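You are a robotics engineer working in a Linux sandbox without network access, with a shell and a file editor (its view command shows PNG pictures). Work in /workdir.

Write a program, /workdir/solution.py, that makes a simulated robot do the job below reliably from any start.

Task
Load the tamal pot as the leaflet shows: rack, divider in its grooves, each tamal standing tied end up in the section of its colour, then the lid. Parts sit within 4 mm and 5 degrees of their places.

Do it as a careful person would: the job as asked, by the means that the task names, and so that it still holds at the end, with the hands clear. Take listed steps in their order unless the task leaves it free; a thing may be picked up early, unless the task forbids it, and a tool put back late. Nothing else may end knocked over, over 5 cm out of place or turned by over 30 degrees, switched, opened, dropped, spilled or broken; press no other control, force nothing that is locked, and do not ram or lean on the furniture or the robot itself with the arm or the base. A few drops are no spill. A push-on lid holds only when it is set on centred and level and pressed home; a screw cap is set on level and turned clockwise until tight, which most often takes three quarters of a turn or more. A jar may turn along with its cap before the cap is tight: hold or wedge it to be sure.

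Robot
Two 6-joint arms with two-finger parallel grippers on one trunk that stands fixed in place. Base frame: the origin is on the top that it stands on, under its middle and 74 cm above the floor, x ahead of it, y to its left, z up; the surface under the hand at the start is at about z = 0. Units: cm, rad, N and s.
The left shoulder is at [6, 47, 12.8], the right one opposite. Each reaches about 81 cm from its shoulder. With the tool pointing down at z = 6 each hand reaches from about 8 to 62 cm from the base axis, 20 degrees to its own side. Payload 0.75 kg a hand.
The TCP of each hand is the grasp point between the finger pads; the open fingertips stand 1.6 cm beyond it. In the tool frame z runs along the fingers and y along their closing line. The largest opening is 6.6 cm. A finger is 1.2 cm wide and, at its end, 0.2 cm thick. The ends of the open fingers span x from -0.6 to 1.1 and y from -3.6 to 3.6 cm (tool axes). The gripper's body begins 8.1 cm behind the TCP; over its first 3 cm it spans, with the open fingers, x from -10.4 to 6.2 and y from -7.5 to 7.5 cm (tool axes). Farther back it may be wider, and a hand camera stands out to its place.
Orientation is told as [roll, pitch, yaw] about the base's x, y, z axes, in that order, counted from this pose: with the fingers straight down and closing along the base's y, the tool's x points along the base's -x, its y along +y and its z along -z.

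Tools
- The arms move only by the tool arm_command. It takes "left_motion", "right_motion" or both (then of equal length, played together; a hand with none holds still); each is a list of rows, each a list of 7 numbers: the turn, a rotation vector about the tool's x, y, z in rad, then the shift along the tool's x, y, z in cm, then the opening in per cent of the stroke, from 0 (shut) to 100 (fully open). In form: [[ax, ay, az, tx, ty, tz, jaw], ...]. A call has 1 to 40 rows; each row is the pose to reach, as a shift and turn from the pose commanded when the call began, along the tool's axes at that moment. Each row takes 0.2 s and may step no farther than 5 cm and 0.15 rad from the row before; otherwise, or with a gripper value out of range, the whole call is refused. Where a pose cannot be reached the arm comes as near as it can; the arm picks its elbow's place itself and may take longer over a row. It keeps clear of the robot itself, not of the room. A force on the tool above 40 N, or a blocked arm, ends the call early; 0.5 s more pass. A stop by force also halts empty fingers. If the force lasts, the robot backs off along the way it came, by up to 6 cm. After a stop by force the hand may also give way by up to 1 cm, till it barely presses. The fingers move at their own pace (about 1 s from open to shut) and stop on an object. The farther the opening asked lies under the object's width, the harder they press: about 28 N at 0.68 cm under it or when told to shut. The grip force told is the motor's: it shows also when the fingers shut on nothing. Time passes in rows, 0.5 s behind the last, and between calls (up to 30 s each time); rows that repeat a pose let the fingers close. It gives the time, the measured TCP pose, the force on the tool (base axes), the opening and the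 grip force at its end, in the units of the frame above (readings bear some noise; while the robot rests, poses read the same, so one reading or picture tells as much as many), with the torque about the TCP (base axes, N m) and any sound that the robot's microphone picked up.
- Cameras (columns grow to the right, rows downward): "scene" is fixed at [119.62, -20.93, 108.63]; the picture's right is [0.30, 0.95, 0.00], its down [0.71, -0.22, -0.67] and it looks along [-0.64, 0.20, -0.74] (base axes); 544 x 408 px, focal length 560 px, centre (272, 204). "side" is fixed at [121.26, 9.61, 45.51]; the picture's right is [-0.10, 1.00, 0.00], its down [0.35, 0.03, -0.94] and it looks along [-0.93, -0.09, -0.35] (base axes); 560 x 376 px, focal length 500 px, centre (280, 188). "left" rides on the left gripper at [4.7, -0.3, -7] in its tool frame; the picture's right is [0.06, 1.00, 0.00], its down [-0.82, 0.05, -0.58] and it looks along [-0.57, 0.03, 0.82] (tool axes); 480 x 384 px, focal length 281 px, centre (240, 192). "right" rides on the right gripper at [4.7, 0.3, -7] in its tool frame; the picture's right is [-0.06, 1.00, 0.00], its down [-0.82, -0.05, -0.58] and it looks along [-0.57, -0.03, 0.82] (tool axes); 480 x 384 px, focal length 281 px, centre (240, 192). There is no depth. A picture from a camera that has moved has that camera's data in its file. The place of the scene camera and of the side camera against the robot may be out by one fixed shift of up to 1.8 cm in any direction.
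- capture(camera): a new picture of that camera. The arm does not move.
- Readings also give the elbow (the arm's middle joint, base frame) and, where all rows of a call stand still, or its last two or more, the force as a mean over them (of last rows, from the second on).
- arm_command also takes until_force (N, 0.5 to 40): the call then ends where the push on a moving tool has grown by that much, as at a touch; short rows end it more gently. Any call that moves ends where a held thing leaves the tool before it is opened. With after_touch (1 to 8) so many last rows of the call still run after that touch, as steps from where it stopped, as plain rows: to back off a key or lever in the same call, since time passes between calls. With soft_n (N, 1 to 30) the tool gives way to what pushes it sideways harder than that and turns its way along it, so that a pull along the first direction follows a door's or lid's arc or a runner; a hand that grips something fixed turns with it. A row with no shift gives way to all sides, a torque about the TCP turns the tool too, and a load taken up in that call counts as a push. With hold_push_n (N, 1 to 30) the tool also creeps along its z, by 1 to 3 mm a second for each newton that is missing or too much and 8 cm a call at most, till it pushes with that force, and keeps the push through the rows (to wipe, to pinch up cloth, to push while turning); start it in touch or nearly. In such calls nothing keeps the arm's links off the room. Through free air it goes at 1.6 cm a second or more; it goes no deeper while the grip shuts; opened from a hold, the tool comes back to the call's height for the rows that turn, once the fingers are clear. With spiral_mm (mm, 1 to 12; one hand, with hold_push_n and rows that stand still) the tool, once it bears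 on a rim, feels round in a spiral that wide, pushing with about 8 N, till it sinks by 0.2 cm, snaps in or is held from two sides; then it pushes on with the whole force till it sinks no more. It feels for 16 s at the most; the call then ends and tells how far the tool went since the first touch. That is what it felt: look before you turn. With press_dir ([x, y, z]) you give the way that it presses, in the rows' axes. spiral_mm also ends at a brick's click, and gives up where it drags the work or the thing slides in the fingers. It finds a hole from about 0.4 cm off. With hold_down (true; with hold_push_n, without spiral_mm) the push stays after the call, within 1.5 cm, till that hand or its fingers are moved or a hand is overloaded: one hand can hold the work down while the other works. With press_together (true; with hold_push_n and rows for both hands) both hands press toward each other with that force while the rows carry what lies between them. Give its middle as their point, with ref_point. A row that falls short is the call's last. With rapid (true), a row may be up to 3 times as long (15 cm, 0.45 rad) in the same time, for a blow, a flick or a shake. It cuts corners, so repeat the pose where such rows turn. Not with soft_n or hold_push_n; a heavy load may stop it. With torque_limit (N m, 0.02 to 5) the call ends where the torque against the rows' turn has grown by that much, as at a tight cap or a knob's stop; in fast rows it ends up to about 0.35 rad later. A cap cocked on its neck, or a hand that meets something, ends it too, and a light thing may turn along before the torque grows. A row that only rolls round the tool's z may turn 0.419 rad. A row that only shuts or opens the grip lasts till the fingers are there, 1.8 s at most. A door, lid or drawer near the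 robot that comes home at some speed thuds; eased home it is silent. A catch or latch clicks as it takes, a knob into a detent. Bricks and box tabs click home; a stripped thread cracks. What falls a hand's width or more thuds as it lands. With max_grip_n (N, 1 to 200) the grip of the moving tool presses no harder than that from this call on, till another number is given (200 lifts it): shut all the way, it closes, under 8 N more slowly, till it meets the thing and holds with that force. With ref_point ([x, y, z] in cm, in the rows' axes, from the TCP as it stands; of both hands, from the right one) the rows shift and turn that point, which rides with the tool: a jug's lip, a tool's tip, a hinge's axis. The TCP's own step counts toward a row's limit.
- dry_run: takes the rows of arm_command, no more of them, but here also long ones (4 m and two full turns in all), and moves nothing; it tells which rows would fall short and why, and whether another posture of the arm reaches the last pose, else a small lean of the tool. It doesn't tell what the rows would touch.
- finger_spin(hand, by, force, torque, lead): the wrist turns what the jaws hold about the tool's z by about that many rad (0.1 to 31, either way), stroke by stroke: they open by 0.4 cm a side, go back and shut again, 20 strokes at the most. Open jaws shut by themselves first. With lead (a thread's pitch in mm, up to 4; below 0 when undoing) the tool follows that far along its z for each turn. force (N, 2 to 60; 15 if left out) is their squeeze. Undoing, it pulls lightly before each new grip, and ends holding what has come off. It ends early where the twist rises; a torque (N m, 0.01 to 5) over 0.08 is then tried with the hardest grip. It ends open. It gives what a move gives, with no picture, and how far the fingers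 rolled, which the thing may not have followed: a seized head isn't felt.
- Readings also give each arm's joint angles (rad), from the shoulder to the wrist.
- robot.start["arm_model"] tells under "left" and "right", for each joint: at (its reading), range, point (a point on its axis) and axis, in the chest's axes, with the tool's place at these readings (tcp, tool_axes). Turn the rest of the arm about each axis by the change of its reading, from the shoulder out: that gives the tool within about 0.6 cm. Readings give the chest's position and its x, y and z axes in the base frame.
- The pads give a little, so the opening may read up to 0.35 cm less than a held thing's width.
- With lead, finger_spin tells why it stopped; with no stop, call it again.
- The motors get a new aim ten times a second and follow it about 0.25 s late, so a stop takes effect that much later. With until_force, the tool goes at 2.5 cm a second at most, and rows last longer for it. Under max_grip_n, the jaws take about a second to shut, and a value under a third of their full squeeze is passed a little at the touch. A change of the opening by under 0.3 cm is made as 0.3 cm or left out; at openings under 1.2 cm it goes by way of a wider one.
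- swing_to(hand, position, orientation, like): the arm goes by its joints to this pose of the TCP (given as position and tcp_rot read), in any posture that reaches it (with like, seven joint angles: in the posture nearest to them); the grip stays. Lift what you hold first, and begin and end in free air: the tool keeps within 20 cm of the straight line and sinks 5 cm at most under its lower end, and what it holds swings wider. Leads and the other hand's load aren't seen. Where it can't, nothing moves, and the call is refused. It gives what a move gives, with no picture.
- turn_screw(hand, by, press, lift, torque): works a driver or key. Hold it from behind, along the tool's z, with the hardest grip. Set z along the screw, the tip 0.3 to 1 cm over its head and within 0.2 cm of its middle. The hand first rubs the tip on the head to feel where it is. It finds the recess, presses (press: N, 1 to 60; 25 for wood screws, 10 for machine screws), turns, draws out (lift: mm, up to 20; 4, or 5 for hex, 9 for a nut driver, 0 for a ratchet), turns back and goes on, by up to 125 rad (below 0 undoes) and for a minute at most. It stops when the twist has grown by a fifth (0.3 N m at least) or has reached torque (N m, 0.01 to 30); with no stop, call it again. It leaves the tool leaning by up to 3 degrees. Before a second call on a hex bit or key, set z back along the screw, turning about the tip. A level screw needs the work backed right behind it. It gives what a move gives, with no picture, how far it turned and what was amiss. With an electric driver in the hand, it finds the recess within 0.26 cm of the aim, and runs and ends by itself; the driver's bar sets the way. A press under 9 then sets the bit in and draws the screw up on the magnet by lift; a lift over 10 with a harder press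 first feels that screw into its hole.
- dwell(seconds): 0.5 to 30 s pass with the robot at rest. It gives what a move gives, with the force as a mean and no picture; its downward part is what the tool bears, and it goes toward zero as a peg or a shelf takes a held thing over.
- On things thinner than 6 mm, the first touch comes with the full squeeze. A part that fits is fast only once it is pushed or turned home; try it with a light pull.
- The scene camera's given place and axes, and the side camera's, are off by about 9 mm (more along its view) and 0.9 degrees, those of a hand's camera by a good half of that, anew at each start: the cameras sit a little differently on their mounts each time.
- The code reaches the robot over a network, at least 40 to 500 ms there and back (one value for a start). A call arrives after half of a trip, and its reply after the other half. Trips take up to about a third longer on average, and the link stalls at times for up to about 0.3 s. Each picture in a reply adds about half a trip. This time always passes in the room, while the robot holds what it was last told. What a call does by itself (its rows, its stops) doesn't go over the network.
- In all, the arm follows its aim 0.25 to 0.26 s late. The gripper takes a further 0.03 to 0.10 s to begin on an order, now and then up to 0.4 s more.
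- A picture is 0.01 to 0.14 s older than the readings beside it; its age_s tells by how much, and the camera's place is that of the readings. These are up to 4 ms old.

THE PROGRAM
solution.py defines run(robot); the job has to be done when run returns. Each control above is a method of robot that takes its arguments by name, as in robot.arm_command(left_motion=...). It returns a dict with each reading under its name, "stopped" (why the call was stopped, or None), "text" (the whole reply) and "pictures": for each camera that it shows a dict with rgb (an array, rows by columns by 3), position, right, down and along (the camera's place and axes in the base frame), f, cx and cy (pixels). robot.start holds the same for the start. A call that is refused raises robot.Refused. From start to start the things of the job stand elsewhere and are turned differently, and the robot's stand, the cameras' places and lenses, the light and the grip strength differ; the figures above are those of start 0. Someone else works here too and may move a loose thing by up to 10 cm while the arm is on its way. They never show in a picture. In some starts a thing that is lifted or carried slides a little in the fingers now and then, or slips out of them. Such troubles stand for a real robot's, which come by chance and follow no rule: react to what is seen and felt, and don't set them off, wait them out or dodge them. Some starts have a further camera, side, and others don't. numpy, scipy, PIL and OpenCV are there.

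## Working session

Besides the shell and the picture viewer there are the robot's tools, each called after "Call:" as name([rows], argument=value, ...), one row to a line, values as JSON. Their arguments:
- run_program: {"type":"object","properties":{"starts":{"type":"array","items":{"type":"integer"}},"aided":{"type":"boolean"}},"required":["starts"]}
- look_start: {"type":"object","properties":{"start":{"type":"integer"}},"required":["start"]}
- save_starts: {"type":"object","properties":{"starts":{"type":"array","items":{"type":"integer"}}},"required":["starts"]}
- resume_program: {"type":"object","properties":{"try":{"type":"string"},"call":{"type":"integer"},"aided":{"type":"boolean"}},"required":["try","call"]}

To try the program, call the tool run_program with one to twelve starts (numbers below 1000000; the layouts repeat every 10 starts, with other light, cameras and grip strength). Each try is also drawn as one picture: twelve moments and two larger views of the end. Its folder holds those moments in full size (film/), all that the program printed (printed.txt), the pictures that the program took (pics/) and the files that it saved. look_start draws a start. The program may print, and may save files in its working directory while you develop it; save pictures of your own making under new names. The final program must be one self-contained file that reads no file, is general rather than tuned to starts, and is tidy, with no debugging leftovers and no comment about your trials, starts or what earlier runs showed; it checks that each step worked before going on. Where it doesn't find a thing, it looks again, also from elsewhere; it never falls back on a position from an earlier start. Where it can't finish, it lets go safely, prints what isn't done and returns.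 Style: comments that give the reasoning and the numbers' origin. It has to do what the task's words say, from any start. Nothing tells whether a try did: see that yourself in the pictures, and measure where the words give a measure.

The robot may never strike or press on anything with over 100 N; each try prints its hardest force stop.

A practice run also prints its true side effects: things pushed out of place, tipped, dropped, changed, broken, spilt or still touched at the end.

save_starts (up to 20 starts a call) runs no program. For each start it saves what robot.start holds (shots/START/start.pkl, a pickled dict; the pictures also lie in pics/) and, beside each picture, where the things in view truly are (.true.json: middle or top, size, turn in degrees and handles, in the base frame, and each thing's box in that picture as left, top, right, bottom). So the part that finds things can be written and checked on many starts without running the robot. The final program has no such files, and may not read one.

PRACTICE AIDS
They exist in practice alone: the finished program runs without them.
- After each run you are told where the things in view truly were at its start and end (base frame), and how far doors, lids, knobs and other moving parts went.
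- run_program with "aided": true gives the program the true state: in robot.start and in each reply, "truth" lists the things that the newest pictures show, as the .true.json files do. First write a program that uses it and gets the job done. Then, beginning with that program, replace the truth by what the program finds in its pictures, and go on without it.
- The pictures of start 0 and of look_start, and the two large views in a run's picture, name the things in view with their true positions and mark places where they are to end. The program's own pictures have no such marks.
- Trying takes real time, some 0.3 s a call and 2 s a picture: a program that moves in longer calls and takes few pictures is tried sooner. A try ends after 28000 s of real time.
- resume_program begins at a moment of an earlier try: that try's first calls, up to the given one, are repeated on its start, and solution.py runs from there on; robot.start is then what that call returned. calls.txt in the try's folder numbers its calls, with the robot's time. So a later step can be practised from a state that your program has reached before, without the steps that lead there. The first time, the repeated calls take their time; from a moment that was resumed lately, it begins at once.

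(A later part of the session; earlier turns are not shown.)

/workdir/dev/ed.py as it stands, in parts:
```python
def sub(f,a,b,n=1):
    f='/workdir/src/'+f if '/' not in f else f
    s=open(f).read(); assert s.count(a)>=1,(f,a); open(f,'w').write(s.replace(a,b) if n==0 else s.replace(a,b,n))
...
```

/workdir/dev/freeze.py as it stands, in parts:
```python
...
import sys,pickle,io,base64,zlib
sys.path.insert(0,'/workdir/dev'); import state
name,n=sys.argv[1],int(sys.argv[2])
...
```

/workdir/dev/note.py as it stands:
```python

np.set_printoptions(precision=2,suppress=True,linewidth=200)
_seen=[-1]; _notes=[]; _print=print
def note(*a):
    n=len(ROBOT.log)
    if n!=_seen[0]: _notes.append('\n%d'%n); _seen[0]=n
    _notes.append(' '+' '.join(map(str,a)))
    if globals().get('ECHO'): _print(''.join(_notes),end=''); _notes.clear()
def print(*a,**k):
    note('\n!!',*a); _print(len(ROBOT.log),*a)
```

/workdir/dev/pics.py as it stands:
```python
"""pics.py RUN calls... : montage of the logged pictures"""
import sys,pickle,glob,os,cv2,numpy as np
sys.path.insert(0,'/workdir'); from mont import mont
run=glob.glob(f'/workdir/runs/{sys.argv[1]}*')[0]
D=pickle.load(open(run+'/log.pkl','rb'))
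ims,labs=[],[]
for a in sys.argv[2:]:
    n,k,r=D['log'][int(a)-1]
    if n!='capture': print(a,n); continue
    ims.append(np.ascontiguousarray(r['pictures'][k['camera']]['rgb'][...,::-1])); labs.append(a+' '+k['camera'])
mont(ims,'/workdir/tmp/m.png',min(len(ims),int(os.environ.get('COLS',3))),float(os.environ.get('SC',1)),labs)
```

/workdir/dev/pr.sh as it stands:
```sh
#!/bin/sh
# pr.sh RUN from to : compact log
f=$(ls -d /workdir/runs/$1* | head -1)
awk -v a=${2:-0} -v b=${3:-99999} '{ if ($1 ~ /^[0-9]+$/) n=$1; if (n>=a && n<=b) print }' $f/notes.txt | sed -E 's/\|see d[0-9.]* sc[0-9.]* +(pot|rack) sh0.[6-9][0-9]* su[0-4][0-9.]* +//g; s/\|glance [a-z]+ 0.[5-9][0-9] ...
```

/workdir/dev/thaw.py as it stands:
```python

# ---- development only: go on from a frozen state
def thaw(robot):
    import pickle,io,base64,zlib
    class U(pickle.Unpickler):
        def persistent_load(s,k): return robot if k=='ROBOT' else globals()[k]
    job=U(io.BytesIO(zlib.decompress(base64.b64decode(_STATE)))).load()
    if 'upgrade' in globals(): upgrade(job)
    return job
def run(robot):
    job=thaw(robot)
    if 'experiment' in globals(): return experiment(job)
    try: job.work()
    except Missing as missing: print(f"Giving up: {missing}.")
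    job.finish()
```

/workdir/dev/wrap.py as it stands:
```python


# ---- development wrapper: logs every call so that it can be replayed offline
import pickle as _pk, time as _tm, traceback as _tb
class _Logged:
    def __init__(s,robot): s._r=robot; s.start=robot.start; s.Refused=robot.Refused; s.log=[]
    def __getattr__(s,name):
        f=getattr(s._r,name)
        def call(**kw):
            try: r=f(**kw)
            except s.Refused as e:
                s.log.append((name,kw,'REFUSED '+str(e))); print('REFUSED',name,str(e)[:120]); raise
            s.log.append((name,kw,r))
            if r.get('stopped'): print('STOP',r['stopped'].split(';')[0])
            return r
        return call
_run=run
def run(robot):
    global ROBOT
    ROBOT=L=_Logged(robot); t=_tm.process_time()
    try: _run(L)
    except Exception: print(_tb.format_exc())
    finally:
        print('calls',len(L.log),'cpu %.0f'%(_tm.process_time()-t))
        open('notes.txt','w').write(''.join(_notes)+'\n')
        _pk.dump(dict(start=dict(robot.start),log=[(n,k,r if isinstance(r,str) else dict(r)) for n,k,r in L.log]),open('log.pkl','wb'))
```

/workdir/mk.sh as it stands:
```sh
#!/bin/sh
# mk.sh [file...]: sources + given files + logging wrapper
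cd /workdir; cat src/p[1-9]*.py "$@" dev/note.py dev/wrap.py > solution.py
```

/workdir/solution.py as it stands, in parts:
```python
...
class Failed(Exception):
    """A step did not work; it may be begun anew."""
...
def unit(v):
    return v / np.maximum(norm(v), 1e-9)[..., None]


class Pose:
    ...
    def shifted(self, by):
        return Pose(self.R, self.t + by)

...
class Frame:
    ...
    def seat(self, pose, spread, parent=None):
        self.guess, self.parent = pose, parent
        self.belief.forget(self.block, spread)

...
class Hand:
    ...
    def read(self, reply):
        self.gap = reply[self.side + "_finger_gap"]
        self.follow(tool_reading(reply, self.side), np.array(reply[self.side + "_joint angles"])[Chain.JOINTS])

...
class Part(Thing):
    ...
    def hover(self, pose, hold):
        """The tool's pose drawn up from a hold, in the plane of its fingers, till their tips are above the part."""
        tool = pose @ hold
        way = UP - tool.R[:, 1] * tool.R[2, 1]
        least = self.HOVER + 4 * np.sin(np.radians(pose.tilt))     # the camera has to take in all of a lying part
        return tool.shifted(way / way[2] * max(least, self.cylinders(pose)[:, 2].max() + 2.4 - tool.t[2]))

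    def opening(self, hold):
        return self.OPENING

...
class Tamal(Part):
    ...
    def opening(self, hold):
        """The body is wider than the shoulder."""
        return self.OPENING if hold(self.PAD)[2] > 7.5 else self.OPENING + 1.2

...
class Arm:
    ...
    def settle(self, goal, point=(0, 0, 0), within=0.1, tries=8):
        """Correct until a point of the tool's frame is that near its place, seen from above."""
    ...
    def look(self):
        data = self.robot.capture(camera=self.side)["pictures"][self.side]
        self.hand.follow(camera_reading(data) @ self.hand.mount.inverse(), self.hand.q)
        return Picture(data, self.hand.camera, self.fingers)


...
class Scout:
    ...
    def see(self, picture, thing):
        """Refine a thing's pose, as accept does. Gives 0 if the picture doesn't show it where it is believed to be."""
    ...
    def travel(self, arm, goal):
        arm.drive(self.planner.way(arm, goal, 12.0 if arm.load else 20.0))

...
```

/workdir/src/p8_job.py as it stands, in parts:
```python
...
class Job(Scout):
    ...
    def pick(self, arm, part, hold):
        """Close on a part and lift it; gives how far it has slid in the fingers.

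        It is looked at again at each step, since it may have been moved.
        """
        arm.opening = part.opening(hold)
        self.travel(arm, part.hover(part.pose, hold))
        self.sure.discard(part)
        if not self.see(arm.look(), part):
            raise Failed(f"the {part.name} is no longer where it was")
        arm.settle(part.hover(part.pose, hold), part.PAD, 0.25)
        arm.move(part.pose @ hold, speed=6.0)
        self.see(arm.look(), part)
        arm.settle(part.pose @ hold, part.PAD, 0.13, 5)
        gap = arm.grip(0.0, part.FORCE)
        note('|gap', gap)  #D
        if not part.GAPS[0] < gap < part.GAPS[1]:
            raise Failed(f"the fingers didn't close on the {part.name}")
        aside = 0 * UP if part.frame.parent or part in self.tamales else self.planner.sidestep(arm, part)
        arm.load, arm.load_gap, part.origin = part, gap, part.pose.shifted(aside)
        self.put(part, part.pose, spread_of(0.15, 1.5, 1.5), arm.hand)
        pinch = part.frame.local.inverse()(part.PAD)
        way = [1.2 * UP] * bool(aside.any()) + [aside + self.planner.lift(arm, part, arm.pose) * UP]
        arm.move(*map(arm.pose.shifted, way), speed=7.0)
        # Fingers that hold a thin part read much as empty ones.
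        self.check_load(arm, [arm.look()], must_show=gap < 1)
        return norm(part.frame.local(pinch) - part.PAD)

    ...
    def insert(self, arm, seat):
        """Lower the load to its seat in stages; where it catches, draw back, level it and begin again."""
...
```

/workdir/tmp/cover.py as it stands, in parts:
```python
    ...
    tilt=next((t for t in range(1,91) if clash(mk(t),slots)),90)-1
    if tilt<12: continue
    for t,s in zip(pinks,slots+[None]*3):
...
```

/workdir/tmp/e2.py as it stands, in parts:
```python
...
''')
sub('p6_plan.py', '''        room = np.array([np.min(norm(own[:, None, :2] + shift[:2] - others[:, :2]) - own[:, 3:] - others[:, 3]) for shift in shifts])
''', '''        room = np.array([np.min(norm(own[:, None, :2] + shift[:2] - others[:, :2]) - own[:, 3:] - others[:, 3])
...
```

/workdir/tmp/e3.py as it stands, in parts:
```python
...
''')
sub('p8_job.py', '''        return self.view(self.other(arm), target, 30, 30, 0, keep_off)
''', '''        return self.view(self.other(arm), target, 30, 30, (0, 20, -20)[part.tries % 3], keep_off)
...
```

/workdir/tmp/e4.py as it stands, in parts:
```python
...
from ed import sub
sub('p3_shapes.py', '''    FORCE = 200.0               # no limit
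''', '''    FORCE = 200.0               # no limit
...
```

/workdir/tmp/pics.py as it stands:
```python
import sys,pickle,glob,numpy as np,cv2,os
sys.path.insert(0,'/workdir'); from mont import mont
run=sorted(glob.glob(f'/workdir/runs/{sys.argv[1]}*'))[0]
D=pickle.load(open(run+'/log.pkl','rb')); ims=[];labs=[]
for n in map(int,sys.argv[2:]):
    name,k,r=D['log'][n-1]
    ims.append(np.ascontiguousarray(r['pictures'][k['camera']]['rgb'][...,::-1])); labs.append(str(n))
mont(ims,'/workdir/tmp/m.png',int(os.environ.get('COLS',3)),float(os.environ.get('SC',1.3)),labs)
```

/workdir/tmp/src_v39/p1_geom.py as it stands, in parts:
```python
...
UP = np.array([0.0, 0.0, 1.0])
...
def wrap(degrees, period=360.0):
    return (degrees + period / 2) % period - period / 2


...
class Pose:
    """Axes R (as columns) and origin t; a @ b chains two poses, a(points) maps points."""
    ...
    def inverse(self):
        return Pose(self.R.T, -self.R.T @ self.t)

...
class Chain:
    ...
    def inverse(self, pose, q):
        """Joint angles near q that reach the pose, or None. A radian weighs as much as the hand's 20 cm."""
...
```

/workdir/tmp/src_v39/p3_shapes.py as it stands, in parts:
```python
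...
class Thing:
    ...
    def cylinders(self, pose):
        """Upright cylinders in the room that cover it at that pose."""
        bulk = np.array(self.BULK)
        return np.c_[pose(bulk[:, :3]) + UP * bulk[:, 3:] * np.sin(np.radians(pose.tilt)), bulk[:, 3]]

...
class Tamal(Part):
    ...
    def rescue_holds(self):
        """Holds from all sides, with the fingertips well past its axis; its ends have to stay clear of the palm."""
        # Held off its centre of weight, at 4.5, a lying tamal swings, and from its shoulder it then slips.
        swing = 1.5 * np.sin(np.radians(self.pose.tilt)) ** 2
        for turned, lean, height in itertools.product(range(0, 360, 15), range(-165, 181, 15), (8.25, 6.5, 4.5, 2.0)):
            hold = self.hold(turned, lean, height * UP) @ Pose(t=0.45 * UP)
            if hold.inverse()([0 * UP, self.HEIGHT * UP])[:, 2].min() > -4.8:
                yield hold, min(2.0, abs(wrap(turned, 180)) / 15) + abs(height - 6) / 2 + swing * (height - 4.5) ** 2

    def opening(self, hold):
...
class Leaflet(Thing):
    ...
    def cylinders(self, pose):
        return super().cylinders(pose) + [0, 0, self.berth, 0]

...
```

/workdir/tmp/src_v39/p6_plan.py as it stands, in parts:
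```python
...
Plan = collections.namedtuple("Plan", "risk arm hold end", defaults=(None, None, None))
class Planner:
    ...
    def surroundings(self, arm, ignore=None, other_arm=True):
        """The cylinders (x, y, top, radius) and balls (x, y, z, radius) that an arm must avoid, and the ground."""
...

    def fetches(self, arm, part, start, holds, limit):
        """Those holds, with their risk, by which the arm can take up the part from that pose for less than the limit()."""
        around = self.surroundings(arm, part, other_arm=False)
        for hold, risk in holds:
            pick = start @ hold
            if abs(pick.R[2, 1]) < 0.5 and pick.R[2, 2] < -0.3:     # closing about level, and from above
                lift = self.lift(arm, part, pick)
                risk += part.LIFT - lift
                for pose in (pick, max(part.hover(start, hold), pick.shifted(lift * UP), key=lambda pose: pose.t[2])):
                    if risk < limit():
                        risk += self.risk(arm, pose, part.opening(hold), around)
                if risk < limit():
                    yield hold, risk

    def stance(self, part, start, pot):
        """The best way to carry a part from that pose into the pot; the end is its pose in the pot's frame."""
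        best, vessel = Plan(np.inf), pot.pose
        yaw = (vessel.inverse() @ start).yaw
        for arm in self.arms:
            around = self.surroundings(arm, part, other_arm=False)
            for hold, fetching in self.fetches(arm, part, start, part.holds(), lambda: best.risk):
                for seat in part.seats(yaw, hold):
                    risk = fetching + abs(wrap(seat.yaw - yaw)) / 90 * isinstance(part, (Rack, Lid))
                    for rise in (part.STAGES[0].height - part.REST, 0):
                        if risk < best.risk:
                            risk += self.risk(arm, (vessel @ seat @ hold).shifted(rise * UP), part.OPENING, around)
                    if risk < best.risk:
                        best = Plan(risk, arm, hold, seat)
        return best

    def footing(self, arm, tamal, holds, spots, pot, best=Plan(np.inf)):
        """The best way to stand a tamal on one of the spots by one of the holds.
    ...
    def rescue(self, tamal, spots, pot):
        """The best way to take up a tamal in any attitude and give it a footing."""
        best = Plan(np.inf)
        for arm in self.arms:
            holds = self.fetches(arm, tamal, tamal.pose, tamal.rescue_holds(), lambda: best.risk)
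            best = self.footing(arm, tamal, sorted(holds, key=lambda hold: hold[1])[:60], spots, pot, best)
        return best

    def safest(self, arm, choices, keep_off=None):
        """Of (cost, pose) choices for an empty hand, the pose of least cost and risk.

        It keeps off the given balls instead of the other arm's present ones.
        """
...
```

```bash
cd /workdir && cat > tmp/e1.py <<'E'
import sys; sys.path.insert(0,'/workdir/dev')
from ed import *
sub('p6_plan.py','''    def fetches(self, arm, part, start, holds, limit):
        """Those holds, with their risk, by which the arm can take up the part from that pose for less than the limit()."""
        around = self.surroundings(arm, part, other_arm=False)
''','''    def fetches(self, arm, part, start, holds, limit, trim=0.0):
        """Those holds, with their risk, by which the arm can take up the part from that pose for less than the limit()."""
        around = self.surroundings(arm, part, other_arm=False)
        around.cylinders[:, 2:] -= trim
''')
sub('p6_plan.py','''        best = Plan(np.inf)
        for arm in self.arms:
            holds = self.fetches(arm, tamal, tamal.pose, tamal.rescue_holds(), lambda: best.risk)
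            best = self.footing(arm, tamal, sorted(holds, key=lambda hold: hold[1])[:60], spots, pot, best)
        return best
''','''        best = Plan(np.inf)
        # The fingers and the things round it are drawn some 5 mm too large, which is given up where nothing else will do.
        for trim in (0.0, 0.3, 0.6):
            for arm in self.arms:
                holds = self.fetches(arm, tamal, tamal.pose, tamal.rescue_holds(), lambda: best.risk, trim)
                best = self.footing(arm, tamal, sorted(holds, key=lambda hold: hold[1])[:60], spots, pot, best)
            if best.arm:
                break
        return best
''')
sub('p3_shapes.py','''        for turned, lean, height in itertools.product(range(0, 360, 15), range(-165, 181, 15), (8.25, 6.5, 4.5, 2.0)):
            hold = self.hold(turned, lean, height * UP) @ Pose(t=0.45 * UP)
            if hold.inverse()([0 * UP, self.HEIGHT * UP])[:, 2].min() > -4.8:
                yield hold, min(2.0, abs(wrap(turned, 180)) / 15) + abs(height - 6) / 2 + swing * (height - 4.5) ** 2
''','''        # Only its tied end is to be had where it leans on the pot's wall; the fingers have least to go by there.
        costs = {9.3: 9.0, 8.25: 1.1, 6.5: 0.25, 4.5: 0.75, 2.0: 2.0}
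        for turned, lean, height in itertools.product(range(0, 360, 15), range(-165, 181, 15), costs):
            hold = self.hold(turned, lean, height * UP) @ Pose(t=0.45 * UP)
            if hold.inverse()([0 * UP, self.HEIGHT * UP])[:, 2].min() > -4.8:
                yield hold, min(2.0, abs(wrap(turned, 180)) / 15) + costs[height] + swing * (height - 4.5) ** 2
''')
E
python3 tmp/e1.py && sed -i 's/tilt<12: continue/tilt<12: continue/' tmp/cover.py && OPENBLAS_NUM_THREADS=1 timeout 570 python3 tmp/cover.py 40
```

```text
n1 tilt 33 head r 2.5 z 12.2 risk 21 left h 7.9 lean 45 endtilt 0 4s
n2 tilt 17 head r 7.6 z 13.0 risk 24 left h 9.0 lean 45 endtilt 0 6s
n2 tilt 19 head r 7.5 z 13.0 risk 26 left h 9.0 lean 45 endtilt 0 6s
n0 tilt 12 head r 7.6 z 13.1 risk 22 left h 9.1 lean 60 endtilt 0 11s
n0 tilt 18 head r 4.4 z 13.0 risk 13 left h 8.0 lean 60 endtilt 0 8s
n0 tilt 12 head r 7.2 z 13.1 risk 19 right h 9.0 lean 45 endtilt 0 8s
n0 tilt 20 head r 7.6 z 12.9 risk 15 right h 7.9 lean 45 endtilt 0 6s
n0 tilt 21 head r 7.7 z 12.9 risk 18 right h 7.9 lean 45 endtilt 0 6s
n0 tilt 34 head r 7.4 z 12.1 risk 24 right h 7.9 lean 45 endtilt 0 4s
n1 tilt 24 head r 5.6 z 12.7 risk 16 left h 7.9 lean 45 endtilt 0 5s
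n0 tilt 29 head r 5.9 z 12.5 risk 27 left h 9.1 lean 60 endtilt 0 6s
n0 tilt 29 head r 7.7 z 12.5 risk 27 right h 9.0 lean 45 endtilt 0 4s
n0 tilt 33 head r 3.3 z 12.2 risk 20 left h 8.0 lean 60 endtilt 0 4s
n0 tilt 23 head r 5.1 z 12.8 risk 16 left h 8.1 lean 75 endtilt 0 8s
n0 tilt 22 head r 5.2 z 12.8 risk 16 right h 7.8 lean 0 endtilt 0 9s
n1 tilt 16 head r 5.9 z 13.0 risk 16 left h 7.9 lean 45 endtilt 0 6s
n0 tilt 26 head r 7.8 z 12.6 risk 16 right h 8.0 lean 60 endtilt 0 5s
n0 tilt 18 head r 4.3 z 13.0 risk 15 left h 8.0 lean 60 endtilt 0 7s
n0 tilt 12 head r 7.6 z 13.1 risk 12 right h 7.9 lean 45 endtilt 0 7s
n0 tilt 32 head r 4.7 z 12.3 risk 19 left h 8.0 lean 60 endtilt 0 5s
n0 tilt 18 head r 3.5 z 13.0 risk 13 left h 8.0 lean 60 endtilt 0 7s
n1 tilt 17 head r 7.6 z 13.0 risk 20 right h 7.9 lean 30 endtilt 0 7s
n0 tilt 24 head r 7.5 z 12.7 risk 22 right h 9.0 lean 45 endtilt 0 5s
n0 tilt 25 head r 1.8 z 12.7 risk 15 left h 8.0 lean 60 endtilt 0 6s
n0 tilt 28 head r 7.8 z 12.5 risk 17 right h 8.0 lean 60 endtilt 0 5s
n0 tilt 18 head r 7.6 z 13.0 risk 17 right h 7.9 lean 45 endtilt 0 6s
n1 tilt 31 head r 2.0 z 12.3 risk 23 left h 7.9 lean 45 endtilt 0 4s
n0 tilt 18 head r 7.6 z 13.0 risk 22 right h 9.0 lean 45 endtilt 0 7s
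n1 tilt 28 head r 5.3 z 12.5 risk 18 left h 8.0 lean 60 endtilt 0 4s
n0 tilt 16 head r 2.8 z 13.0 risk 16 left h 7.9 lean 45 endtilt 0 5s
n1 tilt 33 head r 7.6 z 12.2 risk 35 right h 8.9 lean 15 endtilt 0 5s
n2 tilt 20 head r 7.5 z 12.9 risk 25 left h 9.0 lean 45 endtilt 0 6s
n1 tilt 29 head r 7.7 z 12.5 risk 31 right h 8.9 lean 30 endtilt 0 10s
n0 tilt 31 head r 4.0 z 12.3 risk 21 left h 7.9 lean 45 endtilt 0 5s
n0 tilt 15 head r 1.9 z 13.1 risk 12 left h 8.0 lean 60 endtilt 0 7s
n0 tilt 28 head r 7.8 z 12.5 risk 26 right h 7.8 lean 15 endtilt 0 6s
n0 tilt 18 head r 7.5 z 13.0 risk 15 right h 7.9 lean 30 endtilt 0 8s
n0 tilt 33 head r 7.5 z 12.2 risk 25 right h 7.9 lean 45 endtilt 0 5s
n1 tilt 13 head r 6.4 z 13.1 risk 16 left h 7.9 lean 45 endtilt 0 8s
n0 tilt 22 head r 5.7 z 12.8 risk 16 right h 7.8 lean 0 endtilt 0 8s
1.0
```

```bash
cd /workdir && ./mk.sh tmp/st_041_start145_233.py dev/thaw.py && python3 -c "import ast;ast.parse(open('solution.py').read())"
```

```text
(no output)
```

Call:
resume_program(try="041_start145", call=233, aided=true)

```text
start 145: the program ran to its end; ended at 1023 s after 229 calls; force stops 0; side effects: none; picture: runs/044_start145/film.png
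truly, at the start (base frame, cm): steaming rack middle [42.8, -18.0, 7.5], turned 135.0 degrees; pot divider middle [50.2, 3.2, 5.8], turned -165.0 degrees; green tamal middle [13.4, 19.1, 6.4], turned 135.0 degrees; green tamal middle [22.6, 19.8, 6.4], turned 135.0 degrees; green tamal middle [4.2, 18.4, 6.4], turned 135.0 degrees; red tamal middle [14.1, 28.3, 6.4], turned 135.0 degrees; red tamal middle [12.7, 9.9, 6.4], turned 135.0 degrees; red tamal middle [17.7, 14.8, 6.4], turned 135.0 degrees; pink tamal middle [18.4, 24.0, 6.4], turned 135.0 degrees; pink tamal middle [9.2, 23.3, 6.4], turned 135.0 degrees; pink tamal middle [8.5, 14.1, 6.4], turned 135.0 degrees; domed lid middle [62.8, -16.8, 5.0], turned 135.0 degrees; tamal pot middle [27.9, -1.1, 7.0], turned 135.0 degrees; tamal work board middle [36.4, -0.4, 1.5], turned 135.0 degrees; leaflet middle [21.4, -27.7, 13.3], turned 140.0 degrees
truly, at the end (base frame, cm): pot divider middle [26.1, -0.6, 8.8], turned -104.0 degrees; green tamal middle [22.2, -2.0, 9.4], turned 48.0 degrees; green tamal middle [27.1, -6.5, 9.4], turned -135.0 degrees; green tamal middle [25.2, -4.0, 9.4], turned 46.0 degrees; red tamal middle [31.8, -1.9, 9.4], turned 166.0 degrees; red tamal middle [33.4, 1.0, 9.4], turned -176.0 degrees; red tamal middle [31.6, -5.5, 9.4], turned 166.0 degrees; pink tamal middle [30.0, 4.1, 9.4], turned -80.0 degrees; pink tamal middle [27.1, 2.7, 9.4], turned -73.0 degrees; pink tamal middle [23.4, 2.5, 9.4], turned 107.0 degrees; domed lid middle [28.1, -1.1, 15.6], turned 136.0 degrees; leaflet middle [21.4, -27.7, 13.3], turned 140.0 degrees; tamal pot middle [28.0, -1.1, 7.0], turned 136.0 degrees; tamal work board middle [36.4, -0.4, 1.5], turned 135.0 degrees
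14 Beginning anew: the red tamal is no longer where it was.
100 Beginning anew: the pink tamal has slid too far to be put in.
229 The pot is loaded and closed.
229 calls 229 cpu 121
```

```bash
cd /workdir && W=250 dev/pr.sh 044_start145 1 125
```

```text
1 |glance leaflet 0.76
4 |see d0.30 sc0.00 pink tamal NO |see d0.29 sc0.00 pink tamal NO
6 |see d0.29 sc0.00 pink tamal NO |see d0.28 sc0.00 pink tamal NO
8 |see d0.29 sc0.00 pink tamal NO |see d0.29 sc0.00 pink tamal NO
10 |see d0.29 sc0.00 pink tamal NO |see d0.29 sc0.00 pink tamal NO |hunt red tamal sc0.70 [28.6 4.21 4.7 ] axis [0.49 0.16 0.86] 
== RESCUE red tamal risk 26.6 right lean 60 at 9.1 tool [ 0.2 0.56 -0.8 ] end [46.12 -8.09 1.2 ] 0.0 [ 0. 0.87 -0.5 ]
14 |see d0.47 sc0.18 red tamal NO 
TROUBLE 
!! the red tamal is no longer where it was.
15 |glance leaflet 0.77
18 |see d0.29 sc0.00 pink tamal NO |see d0.29 sc0.00 pink tamal NO
20 |see d0.28 sc0.00 pink tamal NO |see d0.28 sc0.00 pink tamal NO
22 |see d0.29 sc0.00 pink tamal NO |see d0.29 sc0.00 pink tamal NO
24 |see d0.28 sc0.00 pink tamal NO |see d0.28 sc0.00 pink tamal NO |hunt red tamal sc0.69 [28.6 4.21 4.7 ] axis [0.49 0.16 0.86] 
== RESCUE red tamal risk 26.6 right lean 60 at 9.1 tool [ 0.2 0.56 -0.8 ] end [46.12 -8.11 1.2 ] 0.0 [ 0. 0.87 -0.5 ]
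28 |see d0.48 sc0.26 sh0.67 su1.1 
32 |see d0.36 sc0.61 sh0.68 su1.5 
34 |gap 2.52
36 |gap 2.52 |swing sc0.56 tilt 15 |load sc0.49 ang9 [ 0.11 0.03 -0.19] sh0.53 su1.7 
37 |swing sc0.62 tilt 18 |load sc0.64 ang6 [-0.35 -0.03 0.35] sh0.72 su1.9 
39 |swing sc0.66 tilt 7 |load sc0.64 ang0 [-0. -0. 0.] sh0.69 su0.5 
40 |see d0.41 sc0.70 sh0.75 su3.4 
44 |swing sc0.66 tilt 1 |load sc0.66 ang1 [-0.24 -0. 0.45] sh0.68 su0.3 
45 |see d0.21 sc0.76 sh0.86 su2.5 
49 |swing sc0.65 tilt 0 |load sc0.65 ang0 [-0.07 -0. 0.08] sh0.68 su0.4 |down [0.29 0.15 0.06] 0.28959316862056045
52 |glance leaflet 0.75
55 |see d0.34 sc0.19 pot NO |see d0.52 sc0.00 pink tamal NO |see d0.49 sc0.00 pink tamal NO
57 |see d0.31 sc0.00 pink tamal NO |see d0.33 sc0.00 pink tamal NO
59 |see d0.27 sc0.19 pot NO |see d0.43 sc0.00 pink tamal NO |see d0.42 sc0.00 pink tamal NO
61 |see d0.33 sc0.00 pink tamal NO |see d0.32 sc0.00 pink tamal NO |hunt red tamal sc0.68 [47.72 -8.22 1.66] axis [-0. 0.05 1. ]
63 |see d0.18 sc0.37 sh0.78 su1.3 |see d0.18 sc0.48 sh0.71 su1.5 |see d0.17 sc0.39 sh0.67 su1.5 |see d0.17 sc0.51 sh0.69 su0.9 |see d0.18 sc0.45 sh0.67 su0.9 
== red tamal risk 5.3 right yaw 46 lean 30 seat -60 [47.71 -7.92 1.65]
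68 |see d0.40 sc0.65 sh0.67 su0.6 
71 |see d0.11 sc0.70 sh0.78 su1.1 
73 |gap 2.48
75 |gap 2.48 |load sc0.67 ang0 [-0.08 0. 0.27] sh0.74 su1.8 
78 |gap 2.48 |load sc0.66 ang1 [-0.09 -0. 0.05] sh0.66 su1.0 sh0.67 su0.4 |at [-5.21 2.46 14.53] tilt [0.45 0.1 ] yaw -59.6 [-2.1, -2.6, -2.7]
81 |to [-5.27 2.29 4.3 ]
83 |land [-0.14 -0.07 0.28]
87 |see d0.23 sc0.51 sh0.77 su1.3 |see d0.23 sc0.54 sh0.61 su1.8 |home [-5.36 2.39 3.18] tilt [ 1.13 -0.65] yaw -59.3
== pink tamal risk 4.1 left yaw -135 lean 25 seat -120 [18.89 24.56 1.19]
92 |see d0.35 sc0.69 sh0.82 su1.3 
96 |see d0.10 sc0.72 sh0.82 su1.1 
98 |gap 2.62
100 |gap 2.42 |load sc0.64 ang1 [ 0.28 -0. 0.86] sh0.81 su2.9 
TROUBLE 
!! the pink tamal has slid too far to be put in.
101 |load sc0.74 ang0 [-0.09 0. 0.04] sh0.84 su0.4 
102 |see d0.20 sc0.43 sh0.00 su0.0 REJ
106 |load sc0.74 ang0 [-0.04 -0. -0.09] sh0.84 su0.8 
107 |see d0.22 sc0.19 pink tamal NO
110 |load sc0.74 ang0 [-0.09 -0. 0.04] sh0.82 su1.3 |down [-0.08 0.11 -0.15] 0.5074160049431723
114 |glance leaflet 0.76
116 |see d0.38 sc0.65 sh0.75 su1.0 |see d0.31 sc0.00 pink tamal NO 
118 |see d0.23 sc0.60 sh0.75 su1.0 |see d0.28 sc0.73 sh0.87 su1.4 
120 |see d0.25 sc0.60 sh0.74 su1.0 |see d0.11 sc0.00 pink tamal NO |see d0.15 sc0.14 pot NO
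122 |see d0.25 sc0.65 sh0.89 su0.7 |see d0.11 sc0.72 sh0.89 su2.3 |hunt pink tamal sc0.62 [18.93 24.64 1.2 ] axis [-0. -0. 1.] 
== pink tamal risk 4.0 left yaw -134 lean 25 seat -120 [18.92 24.63 1.2 ]
```

View /workdir/runs/044_start145/film.png

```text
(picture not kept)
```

```bash
cd /workdir && python3 tmp/pics.py 044_start145 14 28 32 36 37 39 && W=250 dev/pr.sh 041_start145 300 700 | grep -E "RESCUE|!!|hunt|==" | head -40
```

```text
!! the pink tamal isn't seen to sit right.
315 |see d0.28 sc0.06 pink tamal NO |hunt pink tamal sc0.35 [30.33 1.44 4.48] axis [-0.17 -0.2 0.96]
323 |see d0.28 sc0.72 sh0.83 su0.8 |see d0.16 sc0.00 pot NO |hunt pink tamal sc0.30 [26.53 0.22 6.18] axis [-0.03 0.85 0.53]
331 |see d0.14 sc0.00 pink tamal NO |hunt pink tamal sc0.35 [26.99 4.38 7.2 ] axis [ 0.24 -0.24 0.94]
340 |see d0.12 sc0.00 pink tamal NO |hunt pink tamal sc0.30 [29.84 3.09 6.99] axis [0.05 0.2 0.98]
349 |see d0.12 sc0.71 sh0.70 su1.3 |hunt pink tamal sc0.41 [24.37 6.91 15.95] axis [-0.19 -0.66 -0.72] 
== RESCUE pink tamal risk 41.7 left lean 150 at 2.4 tool [ 0. -0.25 -0.97] end [47.46 -2.53 2.7 ] 90.00000000000001 [-0. -0.87 -0.5 ]
!! the pink tamal is no longer where it was.
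362 |see d0.09 sc0.00 pink tamal NO |hunt pink tamal sc0.35 [29.56 2.5 2.35] axis [ 0.12 -0.21 0.97]
370 |see d0.28 sc0.71 sh0.83 su0.7 |see d0.15 sc0.00 pot NO |hunt pink tamal sc0.24 [26.86 6.77 10.26] axis [-0.76 0.38 0.53]
378 |see d0.11 sc0.00 pink tamal NO |hunt pink tamal sc0.35 [27.92 5.03 6.9 ] axis [ 0.15 -0.28 0.95]
387 |see d0.09 sc0.00 pink tamal NO |hunt pink tamal sc0.38 [28.33 2.1 2.09] axis [ 0.29 -0.21 0.93]
396 |see d0.13 sc0.71 sh0.72 su1.2 |hunt pink tamal sc0.42 [24.37 6.91 15.95] axis [-0.19 -0.66 -0.72] 
== RESCUE pink tamal risk 41.7 left lean 150 at 2.4 tool [ 0. -0.25 -0.97] end [47.46 -2.53 2.7 ] 90.00000000000001 [-0. -0.87 -0.5 ]
!! the pink tamal is no longer where it was.
409 |see d0.09 sc0.00 pink tamal NO |hunt pink tamal sc0.29 [29.92 3. 7.02] axis [0.04 0.21 0.98]
417 |see d0.28 sc0.71 sh0.83 su0.8 |see d0.15 sc0.00 pot NO |hunt pink tamal sc0.22 [26.12 6.88 10.6 ] axis [-0.69 0.45 0.57]
425 |see d0.10 sc0.00 pink tamal NO |hunt pink tamal sc0.37 [27.66 4.21 7.52] axis [-0.24 -0.46 0.86]
434 |see d0.09 sc0.02 pink tamal NO |hunt pink tamal sc0.38 [30.96 2.6 0.56] axis [ 0.12 -0.3 0.95]
443 |see d0.10 sc0.59 sh0.77 su1.6 |hunt pink tamal sc0.43 [22.49 -0.55 6.33] axis [0.6 0.34 0.72] 
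== RESCUE pink tamal risk 30.7 left lean 45 at 7.9 tool [ 0.14 -0.4 -0.9 ] end [51.21 2.04 1.2 ] 0.0 [ 0.35 -0.61 -0.71]
!! the pink tamal is no longer where it was.
456 |see d0.09 sc0.02 pink tamal NO |hunt pink tamal sc0.38 [29.86 0.55 1.78] axis [0.17 0. 0.99]
464 |see d0.28 sc0.71 sh0.80 su0.7 |see d0.14 sc0.00 pot NO |hunt pink tamal sc0.23 [25.92 -1.82 5.36] axis [0.25 0.51 0.83]
472 |see d0.10 sc0.00 pink tamal NO |hunt pink tamal sc0.39 [27.48 4.11 7.71] axis [-0.23 -0.46 0.86]
481 |see d0.09 sc0.00 pink tamal NO |hunt pink tamal sc0.33 [31.1 1.44 4.65] axis [-0.26 -0.22 0.94]
490 |see d0.11 sc0.49 sh0.60 su1.7 |hunt pink tamal sc0.46 [22.49 -0.4 6.33] axis [0.6 0.34 0.72] 
== RESCUE pink tamal risk 23.8 left lean 45 at 7.9 tool [ 0.14 -0.4 -0.9 ] end [51.21 2.04 1.2 ] 0.0 [ 0.35 -0.61 -0.71]
!! the fingers didn't close on the pink tamal.
511 |see d0.09 sc0.00 pink tamal NO |hunt pink tamal sc0.39 [30.15 3.61 2.32] axis [ 0.13 -0.29 0.95]
519 |see d0.28 sc0.72 sh0.80 su0.8 |see d0.14 sc0.00 pot NO |hunt pink tamal sc0.23 [19.12 13.01 18.08] axis [ 0.6 -0.66 -0.44]
527 |see d0.09 sc0.00 pink tamal NO |hunt pink tamal sc0.30 [26.27 3.47 8.93] axis [-0.52 -0.3 0.8 ]
536 |see d0.08 sc0.00 pink tamal NO |hunt pink tamal sc0.38 [26.88 2.66 2.99] axis [ 0.42 -0.25 0.87]
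545 |see d0.11 sc0.58 sh0.81 su1.5 |hunt pink tamal sc0.36 [22.06 0.26 5.08] axis [0.75 0.17 0.64]
553 |see d0.14 sc0.00 pink tamal NO |hunt pink tamal sc0.38 [25.58 7.23 7.88] axis [ 0.95 -0.05 0.32]
562 |see d0.26 sc0.60 sh0.79 su1.1 |see d0.14 sc0.00 pot NO |hunt pink tamal sc0.06 [23.25 1.61 8.53] axis [0.19 0.79 0.58]
570 |see d0.24 sc0.65 sh0.86 su0.7 |see d0.14 sc0.00 pot NO |hunt pink tamal sc0.12 [23.52 -1.36 7.08] axis [0.61 0.52 0.6 ]
578 |see d0.15 sc0.00 pink tamal NO |hunt pink tamal sc0.50 [22.07 3.2 11.37] axis [0.99 0.09 0.13] 
== RESCUE pink tamal risk 23.4 left lean 90 at 6.5 tool [ 0.14 -0.12 -0.98] end [51.21 2.04 1.2 ] 0.0 [-0.26 -0.97 -0. ]
!! the fingers didn't close on the pink tamal.
```

View /workdir/tmp/m.png

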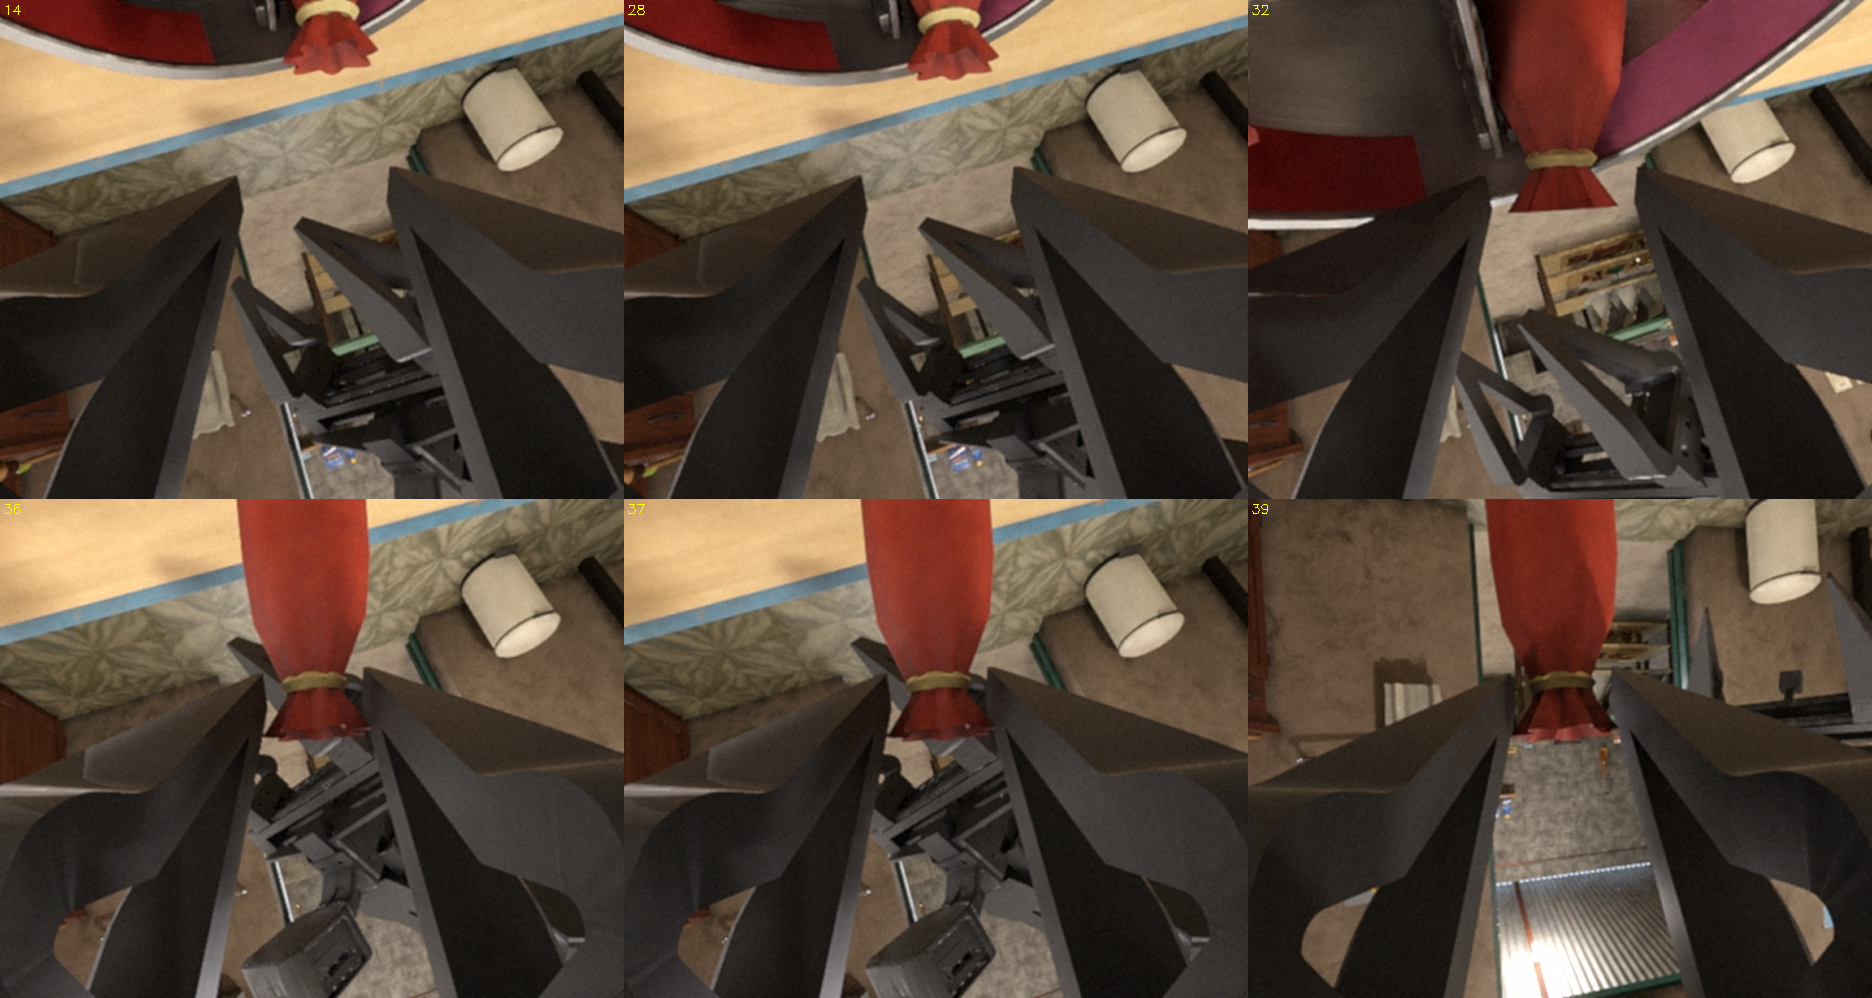

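```bash
cd /workdir && cat > tmp/e1.py <<'E'
import sys; sys.path.insert(0,'/workdir/dev')
from ed import *
sub('p8_job.py','''        arm.opening = part.opening(hold)
        self.travel(arm, part.hover(part.pose, hold))
        self.sure.discard(part)
        if not self.see(arm.look(), part):
            raise Failed(f"the {part.name} is no longer where it was")
        arm.settle(part.hover(part.pose, hold), part.PAD, 0.25)
''','''        arm.opening, hover = part.opening(hold), part.hover(part.pose, hold)
        # A leaning hand has it at the picture's edge, so the second look is from farther back.
        for back in (0.0, 3.5):
            self.travel(arm, hover.shifted(back * unit(hover.R[:, 0] * [1, 1, 0])))
            self.sure.discard(part)
            if self.see(arm.look(), part):
                break
        else:
            raise Failed(f"the {part.name} is no longer where it was")
        arm.settle(part.hover(part.pose, hold), part.PAD, 0.25)
''')
sub('p6_plan.py','abs(wrap(seat.yaw - yaw)) / 90 * isinstance','abs(wrap(seat.yaw - yaw)) / 15 * isinstance')
E
python3 tmp/e1.py && sed -i 's/^P_NEAR,P_FAR,P_STEEL,MOST=.*/P_NEAR,P_FAR,P_STEEL,MOST=0.05,0.4,0.0,3/' dev/faults.py && ./mk.sh dev/faults.py && python3 -c "import ast;ast.parse(open('solution.py').read())" && rm -rf runs/042_* runs/043_* && df -h /workdir | tail -1
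```

```text
/dev/vda        252G  6.1G   76G   8% /
```

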